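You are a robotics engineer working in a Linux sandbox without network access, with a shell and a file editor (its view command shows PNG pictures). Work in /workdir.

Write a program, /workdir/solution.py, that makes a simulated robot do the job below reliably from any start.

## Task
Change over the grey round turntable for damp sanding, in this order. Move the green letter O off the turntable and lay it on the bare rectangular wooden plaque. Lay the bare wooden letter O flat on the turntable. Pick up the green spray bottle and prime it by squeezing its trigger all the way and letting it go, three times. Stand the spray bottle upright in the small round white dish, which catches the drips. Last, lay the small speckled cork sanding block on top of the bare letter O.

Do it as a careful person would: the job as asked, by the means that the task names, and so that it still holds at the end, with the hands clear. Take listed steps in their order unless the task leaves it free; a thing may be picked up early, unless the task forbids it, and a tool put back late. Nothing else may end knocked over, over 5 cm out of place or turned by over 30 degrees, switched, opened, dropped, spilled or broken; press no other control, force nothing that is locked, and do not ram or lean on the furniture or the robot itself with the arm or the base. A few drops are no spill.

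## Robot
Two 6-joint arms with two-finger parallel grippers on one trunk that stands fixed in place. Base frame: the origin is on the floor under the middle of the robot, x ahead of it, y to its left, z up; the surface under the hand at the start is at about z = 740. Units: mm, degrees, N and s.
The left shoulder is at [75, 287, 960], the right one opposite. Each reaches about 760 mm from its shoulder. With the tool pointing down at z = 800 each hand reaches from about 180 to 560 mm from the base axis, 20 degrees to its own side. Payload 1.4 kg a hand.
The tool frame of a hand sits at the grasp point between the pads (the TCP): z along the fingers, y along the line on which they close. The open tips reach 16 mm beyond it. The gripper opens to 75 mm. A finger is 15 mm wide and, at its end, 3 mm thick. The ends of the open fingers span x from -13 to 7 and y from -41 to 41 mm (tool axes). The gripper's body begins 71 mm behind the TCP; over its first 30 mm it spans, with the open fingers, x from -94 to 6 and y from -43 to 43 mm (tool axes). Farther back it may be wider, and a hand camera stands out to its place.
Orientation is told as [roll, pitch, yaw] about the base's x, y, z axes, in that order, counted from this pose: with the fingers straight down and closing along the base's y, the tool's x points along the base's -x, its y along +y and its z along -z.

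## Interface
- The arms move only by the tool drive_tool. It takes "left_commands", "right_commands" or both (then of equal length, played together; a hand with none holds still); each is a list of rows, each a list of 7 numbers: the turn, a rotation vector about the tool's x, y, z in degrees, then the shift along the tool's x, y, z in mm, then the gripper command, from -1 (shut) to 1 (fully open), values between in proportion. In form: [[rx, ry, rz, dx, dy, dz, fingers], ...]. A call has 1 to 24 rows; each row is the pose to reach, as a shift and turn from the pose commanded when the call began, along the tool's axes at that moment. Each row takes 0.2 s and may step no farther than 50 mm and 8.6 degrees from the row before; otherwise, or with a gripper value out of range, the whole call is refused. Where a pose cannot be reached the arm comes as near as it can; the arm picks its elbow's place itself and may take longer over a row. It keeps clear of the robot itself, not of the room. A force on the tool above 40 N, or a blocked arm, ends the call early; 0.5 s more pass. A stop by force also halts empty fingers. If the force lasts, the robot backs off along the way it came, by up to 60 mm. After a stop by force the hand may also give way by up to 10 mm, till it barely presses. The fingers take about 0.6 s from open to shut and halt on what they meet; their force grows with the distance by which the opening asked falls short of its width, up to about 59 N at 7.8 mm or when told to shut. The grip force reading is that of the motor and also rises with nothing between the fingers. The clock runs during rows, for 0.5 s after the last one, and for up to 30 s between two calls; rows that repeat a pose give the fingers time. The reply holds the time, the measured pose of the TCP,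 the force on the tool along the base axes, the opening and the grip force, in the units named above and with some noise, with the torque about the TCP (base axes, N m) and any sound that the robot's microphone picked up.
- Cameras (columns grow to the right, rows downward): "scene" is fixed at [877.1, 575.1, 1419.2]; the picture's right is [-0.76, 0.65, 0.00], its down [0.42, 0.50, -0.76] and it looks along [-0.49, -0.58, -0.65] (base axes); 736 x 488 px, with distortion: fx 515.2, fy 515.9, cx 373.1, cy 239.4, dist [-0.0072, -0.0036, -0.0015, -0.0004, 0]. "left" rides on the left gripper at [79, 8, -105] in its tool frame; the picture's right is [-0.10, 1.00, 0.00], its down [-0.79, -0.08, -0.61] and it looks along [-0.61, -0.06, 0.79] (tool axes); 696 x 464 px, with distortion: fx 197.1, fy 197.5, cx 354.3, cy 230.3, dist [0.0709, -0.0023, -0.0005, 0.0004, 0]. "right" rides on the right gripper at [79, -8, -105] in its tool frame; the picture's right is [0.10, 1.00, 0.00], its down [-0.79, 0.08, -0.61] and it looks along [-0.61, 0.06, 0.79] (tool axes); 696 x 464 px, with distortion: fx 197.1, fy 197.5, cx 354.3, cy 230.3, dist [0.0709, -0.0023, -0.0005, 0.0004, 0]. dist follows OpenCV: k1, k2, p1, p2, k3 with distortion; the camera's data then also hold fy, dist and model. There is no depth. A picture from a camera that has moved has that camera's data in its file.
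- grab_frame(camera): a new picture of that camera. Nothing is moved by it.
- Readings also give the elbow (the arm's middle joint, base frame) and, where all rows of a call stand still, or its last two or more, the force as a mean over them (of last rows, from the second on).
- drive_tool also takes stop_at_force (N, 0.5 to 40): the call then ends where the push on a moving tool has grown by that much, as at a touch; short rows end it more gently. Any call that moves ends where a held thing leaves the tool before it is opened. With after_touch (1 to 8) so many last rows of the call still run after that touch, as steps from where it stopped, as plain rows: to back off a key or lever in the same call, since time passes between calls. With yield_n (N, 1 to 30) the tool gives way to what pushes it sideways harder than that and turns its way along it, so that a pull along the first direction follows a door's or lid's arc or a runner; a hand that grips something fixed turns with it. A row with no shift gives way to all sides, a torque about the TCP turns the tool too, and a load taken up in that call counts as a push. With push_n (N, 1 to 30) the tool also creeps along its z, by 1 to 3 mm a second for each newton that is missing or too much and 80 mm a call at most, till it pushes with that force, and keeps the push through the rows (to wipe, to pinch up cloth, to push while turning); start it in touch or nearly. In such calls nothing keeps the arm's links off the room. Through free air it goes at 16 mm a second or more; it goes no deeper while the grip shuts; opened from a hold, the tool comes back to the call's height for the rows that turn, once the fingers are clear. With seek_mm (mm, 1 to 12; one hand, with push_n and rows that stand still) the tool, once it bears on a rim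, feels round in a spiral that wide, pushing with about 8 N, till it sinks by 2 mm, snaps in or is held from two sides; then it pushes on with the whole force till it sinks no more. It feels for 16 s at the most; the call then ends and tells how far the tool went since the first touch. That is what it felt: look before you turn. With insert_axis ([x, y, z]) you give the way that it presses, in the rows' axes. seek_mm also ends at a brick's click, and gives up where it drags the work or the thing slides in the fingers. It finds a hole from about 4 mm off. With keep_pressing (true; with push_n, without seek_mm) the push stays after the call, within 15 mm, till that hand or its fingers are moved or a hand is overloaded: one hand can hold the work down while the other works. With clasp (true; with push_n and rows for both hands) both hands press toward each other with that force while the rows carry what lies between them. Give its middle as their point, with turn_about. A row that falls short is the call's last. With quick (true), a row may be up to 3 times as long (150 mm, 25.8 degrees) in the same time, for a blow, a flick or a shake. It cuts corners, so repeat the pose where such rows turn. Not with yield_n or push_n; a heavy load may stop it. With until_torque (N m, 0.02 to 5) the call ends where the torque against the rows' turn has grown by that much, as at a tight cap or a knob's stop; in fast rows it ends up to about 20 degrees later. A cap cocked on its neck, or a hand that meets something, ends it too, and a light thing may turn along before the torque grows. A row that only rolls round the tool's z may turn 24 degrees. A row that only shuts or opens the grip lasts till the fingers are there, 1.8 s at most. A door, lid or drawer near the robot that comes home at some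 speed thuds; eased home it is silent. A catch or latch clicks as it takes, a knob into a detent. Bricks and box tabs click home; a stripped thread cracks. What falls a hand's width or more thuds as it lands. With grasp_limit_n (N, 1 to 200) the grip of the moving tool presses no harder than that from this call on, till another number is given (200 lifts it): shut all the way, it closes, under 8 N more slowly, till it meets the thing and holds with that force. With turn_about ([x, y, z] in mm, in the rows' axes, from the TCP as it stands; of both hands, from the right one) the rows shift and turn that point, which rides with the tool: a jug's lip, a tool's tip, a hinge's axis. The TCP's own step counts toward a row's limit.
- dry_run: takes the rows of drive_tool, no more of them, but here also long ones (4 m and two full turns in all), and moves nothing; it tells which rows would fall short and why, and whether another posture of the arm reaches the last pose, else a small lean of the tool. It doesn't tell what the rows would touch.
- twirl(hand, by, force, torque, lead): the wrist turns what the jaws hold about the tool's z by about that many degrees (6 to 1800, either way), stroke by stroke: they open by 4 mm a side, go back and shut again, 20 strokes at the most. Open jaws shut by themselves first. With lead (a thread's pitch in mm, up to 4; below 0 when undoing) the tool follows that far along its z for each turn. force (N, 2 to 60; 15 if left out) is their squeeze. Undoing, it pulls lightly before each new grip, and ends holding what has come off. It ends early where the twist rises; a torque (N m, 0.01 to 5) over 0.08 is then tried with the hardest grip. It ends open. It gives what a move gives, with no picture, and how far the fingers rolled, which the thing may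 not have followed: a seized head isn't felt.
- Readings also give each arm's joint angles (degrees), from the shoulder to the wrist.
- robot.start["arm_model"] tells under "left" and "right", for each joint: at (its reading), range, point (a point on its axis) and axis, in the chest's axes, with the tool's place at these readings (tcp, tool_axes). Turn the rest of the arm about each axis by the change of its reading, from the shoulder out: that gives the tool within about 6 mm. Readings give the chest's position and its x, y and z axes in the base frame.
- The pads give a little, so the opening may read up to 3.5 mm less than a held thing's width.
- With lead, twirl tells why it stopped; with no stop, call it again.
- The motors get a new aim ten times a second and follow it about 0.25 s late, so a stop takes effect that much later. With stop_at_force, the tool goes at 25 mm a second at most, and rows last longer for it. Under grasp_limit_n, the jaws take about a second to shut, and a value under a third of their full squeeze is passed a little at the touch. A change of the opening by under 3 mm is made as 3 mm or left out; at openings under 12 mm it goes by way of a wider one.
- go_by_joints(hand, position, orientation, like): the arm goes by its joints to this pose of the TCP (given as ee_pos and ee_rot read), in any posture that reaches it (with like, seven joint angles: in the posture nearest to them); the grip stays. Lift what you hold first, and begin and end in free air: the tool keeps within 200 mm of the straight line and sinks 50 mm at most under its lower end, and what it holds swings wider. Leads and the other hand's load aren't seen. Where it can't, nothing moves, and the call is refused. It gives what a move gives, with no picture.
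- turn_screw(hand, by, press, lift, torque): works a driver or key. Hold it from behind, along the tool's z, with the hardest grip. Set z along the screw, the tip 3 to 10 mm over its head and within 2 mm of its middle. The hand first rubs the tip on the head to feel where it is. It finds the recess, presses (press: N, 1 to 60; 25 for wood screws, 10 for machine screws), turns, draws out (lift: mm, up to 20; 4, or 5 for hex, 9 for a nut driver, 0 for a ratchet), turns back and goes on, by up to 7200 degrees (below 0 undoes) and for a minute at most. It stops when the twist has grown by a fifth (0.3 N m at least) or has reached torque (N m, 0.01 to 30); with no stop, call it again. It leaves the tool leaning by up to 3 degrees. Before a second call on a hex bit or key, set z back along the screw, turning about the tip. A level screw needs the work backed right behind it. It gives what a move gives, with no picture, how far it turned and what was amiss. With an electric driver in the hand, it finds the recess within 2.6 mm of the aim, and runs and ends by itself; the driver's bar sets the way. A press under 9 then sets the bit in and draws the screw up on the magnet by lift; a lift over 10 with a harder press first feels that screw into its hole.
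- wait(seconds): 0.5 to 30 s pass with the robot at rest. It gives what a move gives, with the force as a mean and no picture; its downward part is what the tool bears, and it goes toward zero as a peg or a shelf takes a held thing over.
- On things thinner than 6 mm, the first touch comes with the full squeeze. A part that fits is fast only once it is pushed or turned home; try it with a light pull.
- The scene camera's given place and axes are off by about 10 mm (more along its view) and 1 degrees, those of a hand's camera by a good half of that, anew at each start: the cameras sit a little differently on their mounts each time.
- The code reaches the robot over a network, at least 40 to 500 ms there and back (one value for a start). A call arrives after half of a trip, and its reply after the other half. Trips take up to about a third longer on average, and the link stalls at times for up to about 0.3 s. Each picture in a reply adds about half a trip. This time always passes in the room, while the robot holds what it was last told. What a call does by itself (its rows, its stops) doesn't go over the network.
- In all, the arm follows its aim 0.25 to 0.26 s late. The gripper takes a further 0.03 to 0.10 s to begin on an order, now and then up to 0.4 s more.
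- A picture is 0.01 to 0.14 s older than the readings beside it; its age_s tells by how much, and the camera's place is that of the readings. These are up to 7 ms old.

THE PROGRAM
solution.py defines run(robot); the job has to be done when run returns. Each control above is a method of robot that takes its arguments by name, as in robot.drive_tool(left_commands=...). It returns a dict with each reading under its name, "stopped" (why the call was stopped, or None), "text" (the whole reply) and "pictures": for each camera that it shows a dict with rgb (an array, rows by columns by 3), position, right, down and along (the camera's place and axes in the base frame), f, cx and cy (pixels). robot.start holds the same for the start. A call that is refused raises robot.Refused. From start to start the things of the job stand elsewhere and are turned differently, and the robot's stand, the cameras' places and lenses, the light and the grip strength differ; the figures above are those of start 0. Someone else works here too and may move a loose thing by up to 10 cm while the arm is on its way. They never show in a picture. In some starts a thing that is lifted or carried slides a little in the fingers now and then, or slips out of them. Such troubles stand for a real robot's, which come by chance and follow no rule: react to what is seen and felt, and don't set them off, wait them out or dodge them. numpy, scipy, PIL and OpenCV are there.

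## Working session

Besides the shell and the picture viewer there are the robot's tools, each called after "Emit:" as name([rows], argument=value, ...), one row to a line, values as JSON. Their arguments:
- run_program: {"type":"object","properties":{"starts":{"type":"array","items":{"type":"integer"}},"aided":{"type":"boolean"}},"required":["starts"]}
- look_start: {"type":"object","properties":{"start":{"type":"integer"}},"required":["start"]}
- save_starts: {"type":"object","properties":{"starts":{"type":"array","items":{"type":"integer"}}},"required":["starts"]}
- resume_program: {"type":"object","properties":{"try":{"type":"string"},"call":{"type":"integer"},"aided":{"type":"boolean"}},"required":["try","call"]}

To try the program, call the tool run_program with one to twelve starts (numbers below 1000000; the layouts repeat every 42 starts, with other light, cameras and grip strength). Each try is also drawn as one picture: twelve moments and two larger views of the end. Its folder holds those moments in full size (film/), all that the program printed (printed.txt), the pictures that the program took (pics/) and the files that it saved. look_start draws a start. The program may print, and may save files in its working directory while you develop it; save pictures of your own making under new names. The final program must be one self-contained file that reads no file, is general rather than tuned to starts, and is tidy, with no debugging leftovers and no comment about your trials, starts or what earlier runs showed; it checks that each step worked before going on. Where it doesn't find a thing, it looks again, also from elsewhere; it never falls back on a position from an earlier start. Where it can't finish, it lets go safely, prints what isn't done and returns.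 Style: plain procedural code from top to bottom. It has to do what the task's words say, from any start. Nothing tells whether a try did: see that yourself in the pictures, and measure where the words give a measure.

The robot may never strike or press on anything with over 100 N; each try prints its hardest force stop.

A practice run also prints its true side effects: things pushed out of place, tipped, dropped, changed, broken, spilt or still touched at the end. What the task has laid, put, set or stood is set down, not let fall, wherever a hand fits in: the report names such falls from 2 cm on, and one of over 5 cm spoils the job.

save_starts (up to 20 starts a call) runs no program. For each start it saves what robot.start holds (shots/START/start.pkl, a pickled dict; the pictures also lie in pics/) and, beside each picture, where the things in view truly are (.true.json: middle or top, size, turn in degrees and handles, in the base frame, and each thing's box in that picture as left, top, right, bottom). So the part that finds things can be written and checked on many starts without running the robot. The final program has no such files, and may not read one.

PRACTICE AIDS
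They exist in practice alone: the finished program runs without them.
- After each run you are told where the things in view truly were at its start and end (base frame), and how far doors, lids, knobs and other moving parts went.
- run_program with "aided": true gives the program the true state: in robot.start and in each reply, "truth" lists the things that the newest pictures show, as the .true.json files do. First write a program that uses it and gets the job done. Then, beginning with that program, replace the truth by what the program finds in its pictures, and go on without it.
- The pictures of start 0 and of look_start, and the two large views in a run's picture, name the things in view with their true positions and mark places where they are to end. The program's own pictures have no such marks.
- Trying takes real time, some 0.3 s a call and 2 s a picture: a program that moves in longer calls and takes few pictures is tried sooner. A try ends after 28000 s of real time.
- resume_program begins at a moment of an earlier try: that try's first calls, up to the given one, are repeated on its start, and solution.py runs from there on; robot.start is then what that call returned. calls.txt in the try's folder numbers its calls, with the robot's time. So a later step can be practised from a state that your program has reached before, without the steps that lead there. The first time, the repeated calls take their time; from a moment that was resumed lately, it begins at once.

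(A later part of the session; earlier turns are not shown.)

```bash
cd /workdir; cat src/d_plan.py
```

```text
# ---------------------------------------------------------------- clearance
# For planning, a hand is a set of balls in its tool frame: x, y, z, radius and the gap it likes.

HAND_BALLS = ([(88, y, -126, 14, 25) for y in (-7, 7)] + [(55, 0, -127, 10, 25), (20, 0, -127, 12, 25)]
              + [(-44, 0, z, 32, 30) for z in (-125, -160, -195)] + [(-78, 0, -118, 20, 25)]
              + [(x, y, -82, 24, 25) for x in (-12, -45, -78) for y in (-27, 27)])
FINGER_BALLS = [(-8, 12, -50, 15, 15), (-40, 12, -52, 15, 15), (-70, 12, -58, 15, 15), (-3, 6, -25, 9, 10),
                (-28, 6, -26, 9, 10), (1, 3, -6, 5, 7), (-15, 3, -4, 5, 7), (2, 2, 11, 4, 6), (-5, 2, 7, 4, 6)]
ARM_BALLS = [(0.6, 40), (1, 48), (1.25, 42), (1.5, 40), (1.75, 40), (2, 42), (2.5, 42), (3, 42), (3.7, 38)]
HOVER = 60
REGRASP = 6
LOADS = {name: cloud(name, 22) for name in THINGS}


def balls(belief, hand, angles, opening):
    """The middles, radii and wanted gaps of the balls that stand for a hand and its arm."""
    T, joints = true_arm(belief, hand, angles)
    fingers = [(x, side * (y + opening / 2), *others) for x, y, *others in FINGER_BALLS for side in (-1, 1)]
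    own = np.array(HAND_BALLS + fingers)
    along, radii = np.array(ARM_BALLS).T
    shares = np.maximum(0, 1 - np.abs(along[:, None] - np.arange(5)))
    return (np.concatenate([apply(T, own[:, :3]), shares @ joints], -2),
            np.r_[own[:, 3], radii], np.r_[own[:, 4], np.full(len(radii), 35)])


def obstacles(world, *ignored):
    belief = world["belief"]
    return [("stand", np.eye(4))] + [(name, T) for name, T in belief["place"].items()
                                     if name not in ignored and not belief["holder"][name]]


def other_arm(world, hand):
    other = OTHER[hand]
    load = [(name, thing_pose(world, name)) for name in THINGS if name == held(world, other)]
    return arm_solids(world["belief"], other, world["angles"][other], world["width"][other]) + load


def clutter_gap(world, points):
    """How far points are from what else stands on the table, taken as the taller the farther out it is."""
    top = TABLE + 36 + 190 * ramp(charted(world["outside"], points), 240, 560)
    return corner_distance(charted(world["clutter gap"], points), points[..., 2] - top)


def arm_gaps(world, hand, angles, opening, solids):
    """For each ball its gap to known things, table and own arm, its gap to other things, and the gap it likes."""
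    points, radii, wanted = balls(world["belief"], hand, angles, opening)
    known = np.minimum(distance(solids, points, 85), points[..., 2] - TABLE)
    count = len(HAND_BALLS)
    shoulder, upper_arm = np.array([60, 300 * SIDE[hand], 900]), points[..., -len(ARM_BALLS), None, :]
    for own in (shoulder, shoulder + 60 * UP, (shoulder + 2 * upper_arm) / 3, upper_arm):
        known[..., :count] = np.minimum(known[..., :count], norm(points[..., :count, :] - own, axis=-1) - 45)
    return known - radii, clutter_gap(world, points) - radii, wanted


def posture_cost(world, hand, poses, opening, solids, way=HOVER * UP):
    """What it costs in reach and clearance to bring a tool to each pose from a way off; inf if it can't."""
    flat = poses.reshape(-1, 4, 4)
    way = np.broadcast_to(way, poses.shape[:-2] + (3,)).reshape(-1, 3)
    cost = np.zeros(len(flat))
    for share in (0, 1):
        live = np.flatnonzero(np.isfinite(cost))
        angles, margin = readings_for(world["belief"], hand, pose(share * way[live]) @ flat[live])
        strain = 6 * ramp(margin, 22, 2) ** 2 + 16 * ramp(margin, 10, 2) + 5 * ramp(angles[:, 0], 50, 90) ** 2
        cost[live] = np.maximum(cost[live], np.where(margin > 2, strain, np.inf))
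        live, angles = live[margin > 2], angles[margin > 2]
        for part_of in np.array_split(np.arange(len(live)), 1 + len(live) // 3000):
            known, other, wanted = arm_gaps(world, hand, angles[part_of], opening, solids)
            tight = 10 * ramp(known, wanted, 2) ** 2 + 30 * ramp(known, 0.5 * wanted, 0) ** 2 * (wanted > 20)
            tight = np.where(known > 1.5, tight, np.inf).max(-1, initial=0)
            tight += 12 * (ramp(other, 0.6 * wanted, -6) ** 2).max(-1, initial=0)
            cost[live[part_of]] += tight * (1 - 0.6 * share)
    return cost.reshape(poses.shape[:-2])


def holding_cost(world, hand, poses, grasps, *conditions):
    """The posture cost of each grasp of a thing in each of some poses, reckoned a few grasps at a time."""
    batches = np.array_split(grasps, 1 + len(grasps) * len(poses) // 30000)
    return np.concatenate([posture_cost(world, hand, poses @ batch[:, None], *conditions) for batch in batches])


def resting_cost(world, name, poses, solids, wanted):
    """What it costs in clearance to lower a thing to each pose."""
    points = apply(poses, LOADS[name])
    known = np.min([distance(solids, points + height * UP, wanted).min(-1) for height in (2, 25, 50)], 0)
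    other = clutter_gap(world, points).min(-1)
    return np.where(known > 2, 12 * ramp(known, wanted, 0) ** 2, np.inf) + 14 * ramp(other, 0.6 * wanted, -8) ** 2


# ---------------------------------------------------------------- grasps and goals

def pinch(point, heading, tilt, depth):
    """The tool pose that sinks the pads to a depth round a point of a top face, and their length there."""
    T = pointing([0, 0, 0], heading, tilt)
    pad = apply(T, PAD)
    sunk = pad[:, 2] < pad[:, 2].min() + depth
    forwards = np.array([np.cos(np.radians(heading)), np.sin(np.radians(heading)), 0])
    span = pad[sunk] @ forwards
    return pose(point - forwards * (span.min() + span.max()) / 2 - (pad[:, 2].min() + depth) * UP) @ T, np.ptp(span)


PAD = np.array([(x, 0, z + 1) for z in np.arange(-45, 14.5) for x in (6, np.interp(z, *np.array(FINGER).T[:2]))])
TILTS = (-15, 0, 15, 27, 36, 42, 47, 52, 56, 60, 64)


def letter_grasps():
    """Across the wall of an O, with one finger in its hole.

    At a straight wall the hand may lean back from the O to reach farther. In a bend, fingers that
    come in flat are apt to twist it.
    """
    holds = (21, 0, 0), (15, 0, 1.5), (18, 11, 5), (15, 21, 9)
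    for end, heading, tilt, (depth, lean, cost) in product((0, 180), (90, 270), TILTS, holds):
        half = pose([0, 0, 0], turn("z", end))
        T, length = pinch([0, 0, depth / 2], heading, tilt, depth)
        cost += 1.5 * ramp(abs(tilt - 20), 20, 45)
        for y in (-16, -8, 0, 8, 16):
            if length < 60 - 2 * abs(y):
                yield half @ pose([37, y, 31 - depth / 2], turn("y", lean)) @ T, cost + (y / 16) ** 2
        for angle in range(18, 180, 18):
            if length < 26 and not lean:
                in_bend = half @ pose([0, 21, 0], turn("z", angle)) @ pose([37, 0, 31 - depth / 2])
                yield in_bend @ T, cost + 12 + 13 * ramp(tilt, 27, 56)


def block_grasps():
    """Across the block's width, best near its middle."""
    for x, heading, tilt, (depth, cost) in product((-25, -12, 0, 12, 25), (0, 180), TILTS, ((20, 0), (14, 1.5))):
        yield pinch([x, 0, 30], heading, tilt, depth)[0], (x / 18) ** 2 + cost + ramp(abs(tilt - 20), 20, 45)


def bottle_grasps():
    """Across the head, which leaves the trigger and the collar free for the other hand."""
    for x, heading, tilt in product((-14, -2, 10), (0, 180), range(-10, 76, 5)):
        yield pinch([x, 0, 223], heading, tilt, 25)[0], ((x + 2) / 10) ** 2 + 2 * ramp(abs(tilt - 30), 15, 45)


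def neck_grasps():
    """Across the neck of a fallen bottle from a broad side, in the ways that keep clear of its head and shoulder."""
    for side, askew, (tilt, roll) in product((90, -90), (-24, -12, 0, 12, 24), ((50, 180), (63, 180), (76, 180),
                                                                                (90, 180), (96, 0), (108, 0))):
        if abs(askew) < 20 or tilt not in (50, 96):
            yield pointing([0, 0, 148], side + askew, tilt, roll) @ pose([4, 0, -2]), (askew / 12) ** 2


def gather(grasps):
    return tuple(np.array(column) for column in zip(*grasps))


GRASPS = {"green O": gather(letter_grasps()), "bare O": gather(letter_grasps()), "block": gather(block_grasps()),
          "bottle": gather(bottle_grasps()), "neck": gather(neck_grasps())}
WIDTHS = {"green O": 36, "bare O": 36, "block": 62, "bottle": 26}
OPENINGS = {"green O": 64, "bare O": 64, "block": 75, "bottle": 70, "neck": 52}


def taken_as(world, name):
    """The kind of grasp that a thing needs: its own, or for a bottle that has fallen over, that of the neck."""
    return "neck" if name == "bottle" and lean_of(thing_pose(world, name)) > 45 else name


def squared(grasps):
    """What grasps become when the closing pads have turned the thing's upright sides flat against them."""
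    closing = grasps[..., :3, 1]
    righting = Rotation.from_rotvec(np.cross(closing, unit(closing * [1, 1, 0])))
    return pose(grasps[..., :3, 3], righting.as_matrix() @ grasps[..., :3, :3])


def goals(world, name, target, fine=False):
    """The poses in which a thing may be laid on its target, with what each costs.

    Far away, few are in reach. There an O may be laid at the plaque's near end, to be pushed on later.
    """
    base = world["belief"]["place"][target]
    base = pose(world["aim off"][name]) @ level(base, base[2, 3])
    step = 5 if fine or np.hypot(base[0, 3] - 60, abs(base[1, 3]) - 300) > 690 else 10
    if target == "plaque":
        along, across = np.arange(-60, 61, 12 * step / 10), np.arange(-39, 40, 3)
    else:
        along = across = {"turntable": [-30, -15, 0, 15, 30], "bare O": [-10, 0, 10], "dish": [0]}[target]
    x, y, heading = np.meshgrid(along, across, np.arange(0, 360, step), indexing="ij")
    rotations = turn("z", heading.ravel()).reshape(x.shape + (3, 3))
    poses = base @ pose(np.stack([x, y, 0 * x + TOPS[target]], -1), rotations)
    cost = {"plaque": 7, "bare O": 1}.get(target, 0) * ramp(np.abs(heading % 180 - 90), 0, 45)
    if target == "plaque":
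        steady = corner_distance(np.abs(x) - 36, np.abs(y) - 15) < 25
        cost += np.where(steady, np.minimum(x ** 2 / 100, 4 + np.abs(x) / 5) + y ** 2 / 100, np.inf)
    else:
        cost += (x ** 2 + y ** 2) / (200 if target == "turntable" else 40)
    solids = obstacles(world, name, target, *CARRIERS.get(target, ()))
    cost += [resting_cost(world, name, row, solids, 10) for row in poses]
    keep = np.isfinite(cost) & (np.argsort(np.argsort(cost, 1), 1) < 3) & (cost < cost.min() + 25)
    return poses[keep], cost[keep] - cost.min()


def free_spots(world, name):
    """Poses near the job's things at which a thing can be put down for a while, with their costs."""
    step, margin, headings = (6, 200, np.arange(0, 360, 30)) if name == "bottle" else (7, 60, np.arange(0, 180, 22.5))
    firm = (world["outside"] < margin) & (world["off table"] < -25)
    places = FIELD[::step, ::step][firm[::step, ::step]] + TABLE * UP
    here = thing_pose(world, name)[None, :3, 3] * [1, 1, 0]
    places = np.vstack([places, here + ground(world["belief"], name, here) * UP])
    poses = pose(places[:, None], turn("z", headings))
    cost = resting_cost(world, name, poses, obstacles(world, name), 30) + 6 * ramp(poses[..., 0, 3], 260, 200)
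    if name == "green O" and places[-1, 2] > TABLE + 40:
        cost[-1] = 0
    return poses[cost < 6], cost[cost < 6]


def spots_out_of_the_way(world, name):
    """Free spots for a thing, which cost the more the nearer they are to the arms' ways to the other things."""
    poses, cost = free_spots(world, name)
    ways = np.array([(1 - share) * np.array([60, 300 * side]) + share * thing_pose(world, other)[:2, 3]
                     for side in SIDE.values() for other in ("turntable", "plaque", "bare O")
                     for share in (0.5, 0.65, 0.8, 1)])
    cost = cost + 20 * ramp(norm(poses[:, None, :2, 3] - ways, axis=-1).min(1), 230, 60)
    cost = cost + 5 * ramp(norm(poses[:, :2, 3] - thing_pose(world, "dish")[:2, 3], axis=1), 180, 100)
    cheapest = np.argsort(cost)[:400]
    return poses[cheapest], cost[cheapest]


def laying_cost(world, hand, name, grasps, ends):
    """What it costs to lay a thing down in each of some poses, for each grasp."""
    return holding_cost(world, hand, ends[0], grasps, OPENINGS[name] - 10, obstacles(world, name)) + ends[1]


def cheapest_laying(world, name, ends):
    """The onward cost for a plan whose end is one of some poses."""
    return lambda hand, grasps: laying_cost(world, hand, name, grasps, ends).min(1, initial=np.inf)


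def plan(world, name, onward_cost):
    """The cheapest way to take a thing for its next use, at once or by way of a free spot.

    onward_cost(hand, grasps) tells what that use costs. Returns the whole cost, the hand, its grasp
    and the spot to go to first, if any.
    """
    now, solids, kind = world["belief"]["place"][name], obstacles(world, name), taken_as(world, name)
    (grasps, grasp_cost), opening = GRASPS[kind], OPENINGS[kind]
    holds = squared(grasps)
    distrust = sum(8 * ramp(np.max(apart(grasps, failed), 0), 25, 0) for failed in world["failed grasps"][name])
    taking = {hand: grasp_cost + distrust + posture_cost(world, hand, now @ grasps, opening, solids) for hand in SIDE}
    options = [(np.inf, None, None, None)]
    for hand in SIDE:
        able = np.flatnonzero(taking[hand] < taking[hand].min() + 40)
        if len(able):
            total = taking[hand][able] + onward_cost(hand, holds[able])
            options.append((total.min(), hand, grasps[able[total.argmin()]], None))
    spots, spot_cost = free_spots(world, name)
    if min(option[0] for option in options) > REGRASP + 4 and len(spots):
        onwards = np.full(len(spots), np.inf)
        for hand in SIDE:
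            using = grasp_cost + onward_cost(hand, holds)
            able = np.argsort(using)[:60]
            total = holding_cost(world, hand, spots, grasps[able], opening, solids).T + using[able]
            onwards = np.minimum(onwards, total.min(1))
        useful = np.argsort(onwards + spot_cost)[:150]
        for hand in SIDE:
            able = np.argsort(taking[hand])[:200]
            total = holding_cost(world, hand, spots[useful], holds[able], opening, solids).T + taking[hand][able]
            total += (onwards + spot_cost)[useful, None] + REGRASP
            spot, grasp = np.unravel_index(total.argmin(), total.shape)
            options.append((total.min(), hand, grasps[able[grasp]], spots[useful[spot]]))
    return min(options, key=lambda option: option[0])


def best_push(world, name, target):
    """The push with shut fingertips that best brings an O to its target's middle: what it gains and the hand.

    Then, in the O's frame, the tool's first and last pose and the pose that the O gets.
    """
    course, askew, tilt, length = np.array(list(product(range(0, 360, 12), range(-40, 41, 20), TILTS[3:-1],
                                                        range(18, 49, 6)))).T
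    T, ahead = thing_pose(world, name), turn("z", course)[..., 0]
    wall = 65 - side_distance(SHAPES[name][0]["rows"], -65 * ahead)
    touch = pointing(21 * UP - (wall[:, None] + 12) * ahead, course + askew, tilt)
    pushed = pose(length[:, None] * ahead)
    first, last = pose(-20 * ahead) @ touch, pushed @ touch
    before, after = ((inv(thing_pose(world, target)) @ U)[..., :2, 3] ** 2 @ [1, 2] for U in (T, T @ pushed))
    gain = (before - after) / 50 - np.abs(askew) / 20
    gain -= resting_cost(world, name, T @ pushed, obstacles(world, name, target), 10)
    gains = {hand: gain - posture_cost(world, hand, T @ first, 0, obstacles(world))
             - posture_cost(world, hand, T @ last, 0, obstacles(world, name), 10 * UP) for hand in SIDE}
    hand = max(SIDE, key=lambda arm: gains[arm].max())
    best = gains[hand].argmax()
    return gains[hand][best], hand, first[best], last[best], pushed[best]


def bottle_in_the_way(world, name, target):
    """Whether it is the bottle that makes a thing hard to bring to its target."""
    def cost(case):
        return plan(case, name, cheapest_laying(case, name, goals(case, name, target)))[0]

    usual = cost(world)
    return usual > 19 and usual > cost({**world, "belief": without(world["belief"], "bottle")}) + 8


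# The squeezing hand comes from the side, with one finger before the trigger and one behind the collar.
SQUEEZES = np.array([pointing([-15.5, 0, height], heading, tilt, roll) @ pose([0, 0, 4]) for heading in (90, -90)
                     for height, tilt, roll in ((150, 90, 0), (152.5, 96, 0), (155, 102, 0), (163, 60, 180),
                                                (164, 70, 180), (165, 80, 180), (166, 90, 180))])
OPEN_HAND = np.concatenate([apply(T, cloud(shape, 8)) for shape, T in
                            finger_solids(np.eye(4), 75) + finger_solids(np.eye(4), 48) + [("palm", np.eye(4))]])
RUN_IN = 70


def priming_options(world, holder, grasps):
    """For each grasp of the bottle: the least cost of priming, the bottle's pose and the other hand's squeeze."""
    solids = obstacles(world, "bottle")
    places = FIELD[::12, ::12][world["outside"][::12, ::12] < 300]
    places = places[(np.abs(places[:, 0] - 420) < 200) & (np.abs(places[:, 1]) < 330)]
    places = (places[:, None] + np.outer(TABLE + np.array([55, 95, 135]), UP)).reshape(-1, 3)
    poses = pose(places[:, None], turn("z", np.arange(0, 360, 15))).reshape(-1, 4, 4)
    load, middle = apply(poses, LOADS["bottle"]), poses[:, :3, 3]
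    below = middle * [1, 1, 0] + (TABLE + 10) * UP
    cost = (12 * ramp(np.minimum(distance(solids, load), clutter_gap(world, load)).min(1), 40, 10) ** 2
            + 3 * ramp(np.minimum(distance(solids, below, 100), clutter_gap(world, below)), 100, 0)
            + (middle[:, 2] - TABLE) / 25 + np.maximum(charted(world["outside"], middle), 0) / 40 + poses[:, 0, 0] - 1)
    poses, cost = poses[cost < 14], cost[cost < 14]
    tools = poses[:, None] @ SQUEEZES
    cost = cost[:, None] + posture_cost(world, OTHER[holder], tools, 75, solids, -RUN_IN * tools[..., :3, 2])
    keep = np.argsort(cost.min(1))[:500]
    poses, cost = poses[keep], cost[keep]
    holding = holding_cost(world, holder, poses, grasps, WIDTHS["bottle"], solids, 10 * UP)
    gaps = np.array([distance(finger_solids(grasp, WIDTHS["bottle"]) + [("palm", grasp), ("camera", grasp)],
                              apply(SQUEEZES, OPEN_HAND), 30).min(1) for grasp in grasps])
    total = cost + holding[..., None] + np.where(gaps > 4, 12 * ramp(gaps, 25, 0) ** 2, np.inf)[:, None]
    place, squeeze = np.unravel_index(total.reshape(len(grasps), -1).argmin(1), cost.shape)
    return total.min((1, 2)), poses[place], SQUEEZES[squeeze]
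```

```bash
cd /workdir; cat src/e_motion.py
```

```text
# ---------------------------------------------------------------- moving

HIGH = TABLE + 275  # above every thing of the job
FRICTION = np.array([[0, 0.05, 0.42, 0.4, 0.3, 0.22],  # degrees by which each joint trails its command,
                     [0.4, 1.3, 0, 0, 0, 0]])  # and so many more for each metre of reach
LONGEST_LAG = 42  # an arm that ends its rows much farther than this from its command counts as blocked
BERTH = 22  # the robot halts an arm that comes nearer than this to the other one
SOFTNESS = np.array([0.72, 0.72, 0.72, 5.7, 5.7, 5.7])  # degrees for each N m
WEIGHTS = {"green O": (2, 15), "bare O": (2, 15), "bottle": (5.4, 70), "block": (0.5, 15)}  # N, and the middle's height


def read_pose(reply, hand):
    return pose(reply[hand + "_ee_pos"], turn("xyz", reply[hand + "_ee_rot"]) @ DOWN)


def note(world, reply):
    for hand in SIDE:
        world["angles"][hand] = backward(hand, read_pose(reply, hand))[0]
        world["width"][hand] = reply[hand + "_width"]


def after_move(world, hand, aim, reply):
    """Notes what a move has done and tells whether all of it was in reach. Raises if it was stopped or lost a load."""
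    note(world, reply)
    whole = not reply["stopped"] and "out of reach" not in reply["text"]
    world["aim"][hand] = aim if whole else read_pose(reply, hand)
    world["parked"].discard(hand)
    check_hold(world)
    if reply["stopped"]:
        raise RuntimeError(f"the {hand} arm {reply['stopped']}")
    return whole


def check_hold(world):
    """Raises if a thing has left the hand that held it."""
    for hand in SIDE:
        name = held(world, hand)
        if name and world["width"][hand] < WIDTHS[name] - 8:
            count_as_put_down(world, name)
            world["dropped"].add(name)
            world["layings"][name] = 0
            raise RuntimeError(f"the {name} slipped out of the {hand} hand")


def count_as_put_down(world, name, T=None):
    """Takes a thing to rest at a pose, or else right below the hand, until a picture tells better."""
    if T is None:
        T = thing_pose(world, name)
        T = level(T, ground(world["belief"], name, T[None, :3, 3])[0])
    world["belief"] = with_thing(world["belief"], name, T, doubt_at_rest(name, T))
    world["credit"][name] = 0


def drive(world, hand, corners):
    """Commands a hand along straight lines through some poses, as far as it gets."""
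    aims = [world["aim"][hand]]
    for corner in corners:
        step = untwist(inv(aims[-1]) @ corner)
        count = 1 + int(max(norm(step[:3]) / 35, norm(step[3:]) / 6))
        aims += list(aims[-1] @ twist(np.outer(np.arange(1, count + 1) / count, step)))
    for first in range(1, len(aims), 24):
        batch = np.array(aims[first:first + 24])
        rows = [[*step[3:], *step[:3], world["opening"][hand] / 37.5 - 1]
                for step in untwist(inv(aims[first - 1]) @ batch).tolist()]
        if not after_move(world, hand, batch[-1], world["robot"].drive_tool(**{hand + "_commands": rows})):
            renew_aim(world, hand)
            return


def step_to(world, hand, aim):
    """Commands a pose close by in the base frame, and not from the last command as rows do."""
    orientation = Rotation.from_matrix(aim[:3, :3] @ DOWN).as_euler("xyz", degrees=True)
    after_move(world, hand, aim, world["robot"].go_by_joints(
        hand=hand, position=aim[:3, 3].tolist(), orientation=orientation.tolist(),
        like=np.insert(backward(hand, aim)[0], 2, 0).tolist()))


def set_fingers(world, hand, opening):
    if opening != world["opening"][hand]:
        world["opening"][hand] = opening
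        drive(world, hand, [world["aim"][hand]] * 2)


def sag(world, hand, angles):
    """By how much the joints' commands have to lead to bear what the hand holds."""
    name = held(world, hand)
    if not name:
        return 0 * angles
    weight, height = WEIGHTS[name]
    tools = forward(hand, angles[..., None, :] + np.vstack([np.zeros(6), np.degrees(0.001) * np.eye(6)]))[0]
    heights = apply(tools @ world["belief"]["place"][name], height * UP[None])[..., 0, 2]
    return weight * SOFTNESS * (heights[..., 1:] - heights[..., :1])


def within_limits(hand, angles):
    """The tool pose for joint angles that are kept inside their ranges."""
    return forward(hand, np.clip(angles, JOINT_LOW + 0.5, JOINT_HIGH - 0.5))[0]


def commands(world, hand, path, bearing=1):
    """The poses to command so that the soft joints follow a path of readings against load and friction.

    A joint that goes on the way it came keeps the lead that it has now, so that new tries close in.
    """
    now = world["angles"][hand]
    lead = backward(hand, world["aim"][hand])[0] - now - sag(world, hand, now)
    friction = FRICTION[0] + FRICTION[1] * norm(world["aim"][hand][:2, 3] - [60, 300 * SIDE[hand]]) / 1000
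    least, most = np.clip(lead, -friction - 1, -friction), np.clip(lead, friction, friction + 1)
    aims = path + bearing * sag(world, hand, path)
    for k, step in enumerate(np.diff([now, *path], axis=0)):
        lead = np.clip(lead + 10 * step, least, most)
        aims[k] += lead
    return within_limits(hand, aims)


def follow(world, hand, path):
    """Takes an arm along a path of readings: in one go, or step by step where its load makes it lag far."""
    aims = commands(world, hand, path)
    if apart(aims, forward(hand, path)[0])[0].max() < LONGEST_LAG:
        drive(world, hand, aims)
    else:
        for angles in path:
            step_to(world, hand, commands(world, hand, angles[None])[0])


def glide(world, hand, T, stride=8, easing=False):
    """Takes a tool straight to a true pose near by. With easing it hands its load over to what lies beneath."""
    now = tool_pose(world, hand)
    step = untwist(inv(now) @ T)
    count = 1 + int(max(norm(step[:3]), 3 * norm(step[3:])) / stride)
    shares = np.arange(1, count + 1)[:, None] / count
    path = readings_for(world["belief"], hand, now @ twist(shares * step))[0]
    if easing:
        drive(world, hand, commands(world, hand, path, 1 - shares))
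    else:
        follow(world, hand, path)


def feel(world, hand, T):
    """Takes a tool slowly to a pose among things, and returns how far off it stays."""
    miss = np.inf
    for _ in range(3):
        glide(world, hand, T, 4)
        miss, before = apart(tool_pose(world, hand), T)[0], miss
        if miss < 3 or miss > min(25, before - 1.5):
            break
    return miss


def path_cost(world, hand, poses, berth=BERTH):
    """For paths of read poses, what each pose costs in reach and clearance, and its smallest gap."""
    belief, name = world["belief"], held(world, hand)
    angles, stretch = backward(hand, poses)
    margin = np.minimum(stretch, np.minimum(angles - JOINT_LOW, JOINT_HIGH - angles).min(-1))
    solids, neighbour = obstacles(world), other_arm(world, hand)
    known, other, wanted = arm_gaps(world, hand, angles, world["width"][hand], solids)
    points, radii, _ = balls(belief, hand, angles, world["width"][hand])
    gaps = np.minimum(np.minimum(known, other), distance(neighbour, points, 85 + berth) - radii - berth)
    wanted = np.minimum(wanted + 22, 45)
    if name:
        load = apply(true_arm(belief, hand, angles)[0] @ belief["place"][name], LOADS[name])
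        gap = np.min([distance(solids + neighbour, load, 40), load[..., 2] - TABLE, clutter_gap(world, load)], 0)
        gaps, wanted = np.concatenate([gaps, gap.min(-1, keepdims=True)], -1), np.r_[wanted, 35]
    cost = (4 * np.maximum(0, 1 - gaps / wanted) ** 2 + np.maximum(0, -gaps)).max(-1)
    cost += 2 * np.maximum(0, 1 - margin) + 2 * ramp(stretch, 18, 0) ** 2
    cost[..., 1:] += np.maximum(0, np.abs(np.diff(angles, axis=-2)).max(-1) - 15)
    return cost, np.minimum(gaps.min(-1), margin + 5)


def route(world, hand, goal, berth):
    """A path of readings up to a goal: the joints' own way, bent round whatever is in it."""
    start = world["angles"][hand]
    ends = forward(hand, np.array([start, goal]))[0]
    shares = np.linspace(0, 1, int(np.clip(max(np.abs(goal - start).max() / 3.5, apart(*ends)[0] / 16), 9, 48)))
    direct = forward(hand, start + np.outer(shares, goal - start))[0]
    if held(world, hand):
        upward = unit(ends[0, 2, :3] + np.outer(shares, ends[1, 2, :3] - ends[0, 2, :3]))
        leaning = np.einsum("nij,nj->ni", direct[:, :3, :3], upward)
        righting = np.cross(leaning, UP) / np.sinc(np.arccos(np.clip(leaning[:, 2:], -0.99, 1)) / np.pi)
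        direct[:, :3, :3] = Rotation.from_rotvec(righting).as_matrix() @ direct[:, :3, :3]
    knots = [0, 0.14, 0.38, 0.62, 0.86, 1]
    hats = np.array([np.interp(shares, knots, np.eye(6)[k]) for k in range(1, 5)]).T
    arches = [aside * turn("z", heading)[:, 0] + height * UP for height in (0, 30, 60, 110, 170, 240)
              for aside, heading in [(0, 0)] + [(90, heading) for heading in range(0, 360, 60)]]
    bends = np.array([0.6, 1, 1, 0.6])[:, None] * np.array(arches)[:, None]
    spread = np.full((4, 3), 20 + 0.1 * apart(*ends)[0])
    for count in range(24):
        paths = pose(hats @ bends) @ direct
        cost, gaps = path_cost(world, hand, paths, berth)
        length = norm(np.diff(paths[..., :3, 3], axis=1), axis=-1).sum(1)
        dip = np.maximum(0, ends[:, 2, 3].min() - 10 - paths[..., 2, 3]).sum(1)
        order = np.argsort(cost.sum(1) + length / 100 + dip / 20)
        best, best_cost, gap = paths[order[0]], cost[order[0]], gaps[order[0]]
        if best_cost.max() < 0.3 + best_cost[[0, -1]].max() and (best_cost.mean() < 0.3 or count > 8):
            break
        elite = bends[order[:8]]
        spread = 0.7 * spread + 0.3 * elite.std(0) if count else spread
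        noise = world["dice"].standard_normal((2, 100, 4, 3))
        bends = np.concatenate([elite, elite[0] + 0.7 * spread * (noise[0] + noise[1, :, :1])])
    if gap.min() < min(2, gap[0] - 3, gap[-1] - 3):
        raise RuntimeError(f"no clear path for the {hand} arm")
    return backward(hand, best[1:])[0]


def renew_aim(world, hand):
    """Commands the pose that a hand has: rows count from the last command, which a stop leaves in doubt."""
    angles = world["angles"][hand]
    try:
        step_to(world, hand, within_limits(hand, angles + sag(world, hand, angles)))
    except world["robot"].Refused as refusal:
        print("Going on from the last command:", refusal)


def travel(world, hand, T):
    """Takes a tool through free air to a true pose."""
    for count in range(3):
        renew_aim(world, hand)
        follow(world, hand, route(world, hand, readings_for(world["belief"], hand, T)[0], BERTH + 10 * count))
        if apart(tool_pose(world, hand), T)[0] < 20:
            return
    raise RuntimeError(f"the {hand} hand did not arrive")


def lift(world, hand, height):
    """Raises a hand, first sideways if something is in the way above it. The bottle would drag its dish along."""
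    sizes = () if held(world, hand) == "bottle" else (12, 25, 45)
    asides = np.vstack([np.zeros((1, 3))] + [far * turn("z", np.arange(0, 360, 30))[..., 0] for far in sizes])
    rises = np.r_[8, 12, 14, 16, np.linspace(20, max(height, 20), 5)]
    shifts = asides[:, None] * np.clip((np.arange(9) - 1) / 2, 0, 1)[:, None] + np.outer(rises, UP)
    paths = pose(shifts) @ forward(hand, world["angles"][hand])[0]
    best = paths[(path_cost(world, hand, paths)[0].sum(1) + norm(asides, axis=1) / 4).argmin()]
    follow(world, hand, backward(hand, best)[0])


def unfold(world, hand):
    """Swings a tightly folded arm up and out: on its way straight up, the hand would meet the upper arm."""
    swings = np.array(list(product(range(-12, 13, 3), (-4, -10, -16), [0], (-16, -24, -32), [0], [0])))
    paths = world["angles"][hand] + swings[:, None] * np.linspace(0, 1, 10)[1:, None]
    cost = path_cost(world, hand, forward(hand, paths)[0])[0].sum(1) + np.abs(swings[:, 0]) / 20
    follow(world, hand, paths[cost.argmin()])


def park(world, hand):
    """Folds an idle arm up at its own side, where it hides least from the scene camera."""
    if hand in world["parked"] or held(world, hand):
        return
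    belief = world["belief"]
    swings = np.arange(-20, 121, 10)
    headings = SIDE[hand] * swings
    poses = pointing([60, 300 * SIDE[hand], HIGH + 35] + 270 * turn("z", headings)[..., 0], headings, 20)
    cost = posture_cost(world, hand, poses, 75, obstacles(world), 0 * UP) + np.abs(swings - 50) / 30
    eye = camera_pose(world["views"][0], belief)[:3, 3]
    points = np.concatenate([apply(T, LOADS[name][::6]) for name, T in obstacles(world)[1:]])
    for k, angles in enumerate(readings_for(belief, hand, poses)[0]):
        cost[k] += 30 * hidden(arm_solids(belief, hand, angles, 75), points, eye).mean()
    travel(world, hand, poses[cost.argmin()])
    world["parked"].add(hand)


# ---------------------------------------------------------------- looking

SPOTS = FIELD[::10, ::10].reshape(-1, 3) + (TABLE + 20) * UP


def take_picture(world, camera):
    """A view from a camera, once the arms have stopped swinging."""
    for _ in range(4):
        before = dict(world["angles"])
        note(world, world["robot"].wait(seconds=0.5))
        if max(np.abs(world["angles"][hand] - before[hand]).max() for hand in SIDE) < 0.35:
            break
    check_hold(world)
    return prepare(world, camera, world["robot"].grab_frame(camera=camera)["pictures"][camera])


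def look(world, camera, wanted=()):
    return study(world, take_picture(world, camera), wanted)


def nearness(places, radius):
    """For each spot of the table, how near it is to one of some poses, from 0 to 1."""
    return np.max([np.exp(-0.5 * (norm(SPOTS[:, :2] - T[:2, 3], axis=1) / radius) ** 2) for T in places], 0)


def best_view(world, hand, spots, interest, flank):
    """The high pose from which a hand's camera sees most of interest: its worth, and how well it sees each spot.

    A flank is a direction across which the camera is to look.
    """
    least, most = [-120, 200, 0, -50, 0], [120, 640, 50, 50, 55]
    bearing, far, height, askew, tilt = world["dice"].uniform(least, most, (1500, 5)).T
    places = [60, 300 * SIDE[hand], HIGH] + far[:, None] * turn("z", bearing)[..., 0] + np.outer(height, UP)
    poses = pointing(places, bearing + askew, tilt)
    for way in (-15, HOVER):
        poses = poses[posture_cost(world, hand, poses, 75, obstacles(world) + other_arm(world, hand), way * UP) < 0.5]
    cameras = poses @ world["mount"][hand]
    local = apply(inv(cameras), spots)
    across, down = (local[..., k] / np.maximum(local[..., 2], 1) for k in (0, 1))
    shown = (ramp(np.abs(across), 1.4, 1) * ramp(down, -1.05, -0.85) * ramp(norm(local, axis=-1), 750, 300)
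             * ramp(down - 0.5 * ramp(np.abs(across), 0.4, 1.1), 0, -0.2)
             * (1 - (unit(spots - cameras[:, None, :3, 3]) @ flank) ** 2))
    solids = obstacles(world, *(name for name in THINGS if name != "bottle")) + other_arm(world, hand)
    options = [(0, hand, None, None)]
    for k in np.argsort(-shown @ interest)[:25]:
        clear = shown[k] * ~hidden(solids, spots, cameras[k, :3, 3])
        options.append((clear @ interest, hand, poses[k], clear))
    return max(options, key=lambda option: option[0])


def go_and_see(world, hands, interest):
    """Brings a free hand to the best view of the table. Returns its picture and how well that shows each spot."""
    options = [best_view(world, hand, SPOTS, interest, 0 * UP) for hand in hands]
    _, hand, T, shown = max(options, key=lambda option: option[0])
    if T is None:
        raise RuntimeError("no place to look from")
    travel(world, hand, T)
    set_fingers(world, hand, 75)
    return take_picture(world, hand), shown


def watch_bottle(world, hand):
    """Brings the free hand to where its camera sees the bottle's broad side and the dish below it, if it can."""
    bottle = thing_pose(world, "bottle")
    spots = np.vstack([apply(bottle, LOADS["bottle"][::2]), apply(thing_pose(world, "dish"), LOADS["dish"])])
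    worth, _, T, _ = best_view(world, hand, spots, np.full(len(spots), 1 / len(spots)), bottle[:3, 0])
    if worth > 0.05:
        travel(world, hand, T)


def calibrate(world, hand):
    """Finds how a hand's camera sits, from a picture of the fingers against the room. Returns that view."""
    if tool_pose(world, hand)[2, 3] < HIGH - 45:
        set_fingers(world, hand, 20)
    if world["angles"][hand][2] > 150:
        unfold(world, hand)
    lift(world, hand, HIGH - tool_pose(world, hand)[2, 3])
    for heading in SIDE[hand] * np.array([5, 30, -15]):
        travel(world, hand, pointing([60, 300 * SIDE[hand], HIGH + 130] + 450 * turn("z", heading)[:, 0], heading, 72))
        set_fingers(world, hand, 75)
        view = take_picture(world, hand)
        belief, marks = fit(world["belief"], view, FINGERS)
        if min(marks.get(name, (0, 0))[0] for name in FINGERS) > 0.25:
            world["belief"] = belief
            return view
    raise RuntimeError(f"the {hand} camera does not show the fingers")


def survey(world):
    """Finds every thing with two cameras, and charts what else stands on the table."""
    views, unseen = world["views"], np.ones(len(SPOTS))

    def doubtful():
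        return [name for name in THINGS if len(world["witnesses"][name]) < 2]

    def examine(view):
        views.append(view)
        study(world, view, doubtful(), views)

    study(world, views[0], doubtful(), views)
    finger_views = [calibrate(world, hand) for hand in SIDE]
    for view in views[1:3]:
        study(world, view, doubtful(), views)
    for count in range(10):
        if count >= 3 and not doubtful():
            break
        places = world["belief"]["place"]
        sure = [T for name, T in places.items() if name not in doubtful()] or [pose([450, 0, TABLE])]
        interest = nearness([*places.values(), *sure], 90)
        if count and doubtful():
            interest = 0.4 * nearness(sure, 300) + 4 * nearness([places.get(name, sure[0]) for name in doubtful()], 50)
        view, shown = go_and_see(world, [list(SIDE)[count]] if count < 2 else SIDE, interest * unseen)
        unseen *= 1 - 0.85 * shown
        examine(view)
        if count >= 2:
            park(world, OTHER[view["camera"]])
            examine(take_picture(world, "scene"))
    places, world["belief"] = world["belief"]["place"], first_belief()
    for view in finger_views:
        study(world, view)
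    for name, T in places.items():
        world["belief"] = with_thing(world["belief"], name, T, RESTING)
    for view in views:
        study(world, view)
    missing = [name for name in THINGS if name not in places]
    if missing:
        raise RuntimeError("did not find the " + " nor the ".join(missing))
    chart_table(world)
    del views[1:]


def locate(world, *names):
    """Makes sure of where things are: by the scene camera, else from ever new places."""
    def missing():
        return [name for name in names if lost(world, name)]

    look(world, "scene", names)
    hands = [hand for hand in SIDE if not held(world, hand)]
    unseen = np.ones(len(SPOTS))
    for count in range(6):
        if not missing():
            return
        interest = nearness([thing_pose(world, name) for name in missing()], 70 + 50 * count)
        view, shown = go_and_see(world, hands, interest * unseen)
        unseen *= 1 - 0.7 * shown
        study(world, view, missing(), [view] * (count > 1))
        if missing() and count % 2:
            for hand in hands:
                park(world, hand)
            view = take_picture(world, "scene")
            study(world, view, missing(), [view] * (count > 1))
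    if missing():
        raise RuntimeError("lost sight of the " + " and the ".join(missing()))
```

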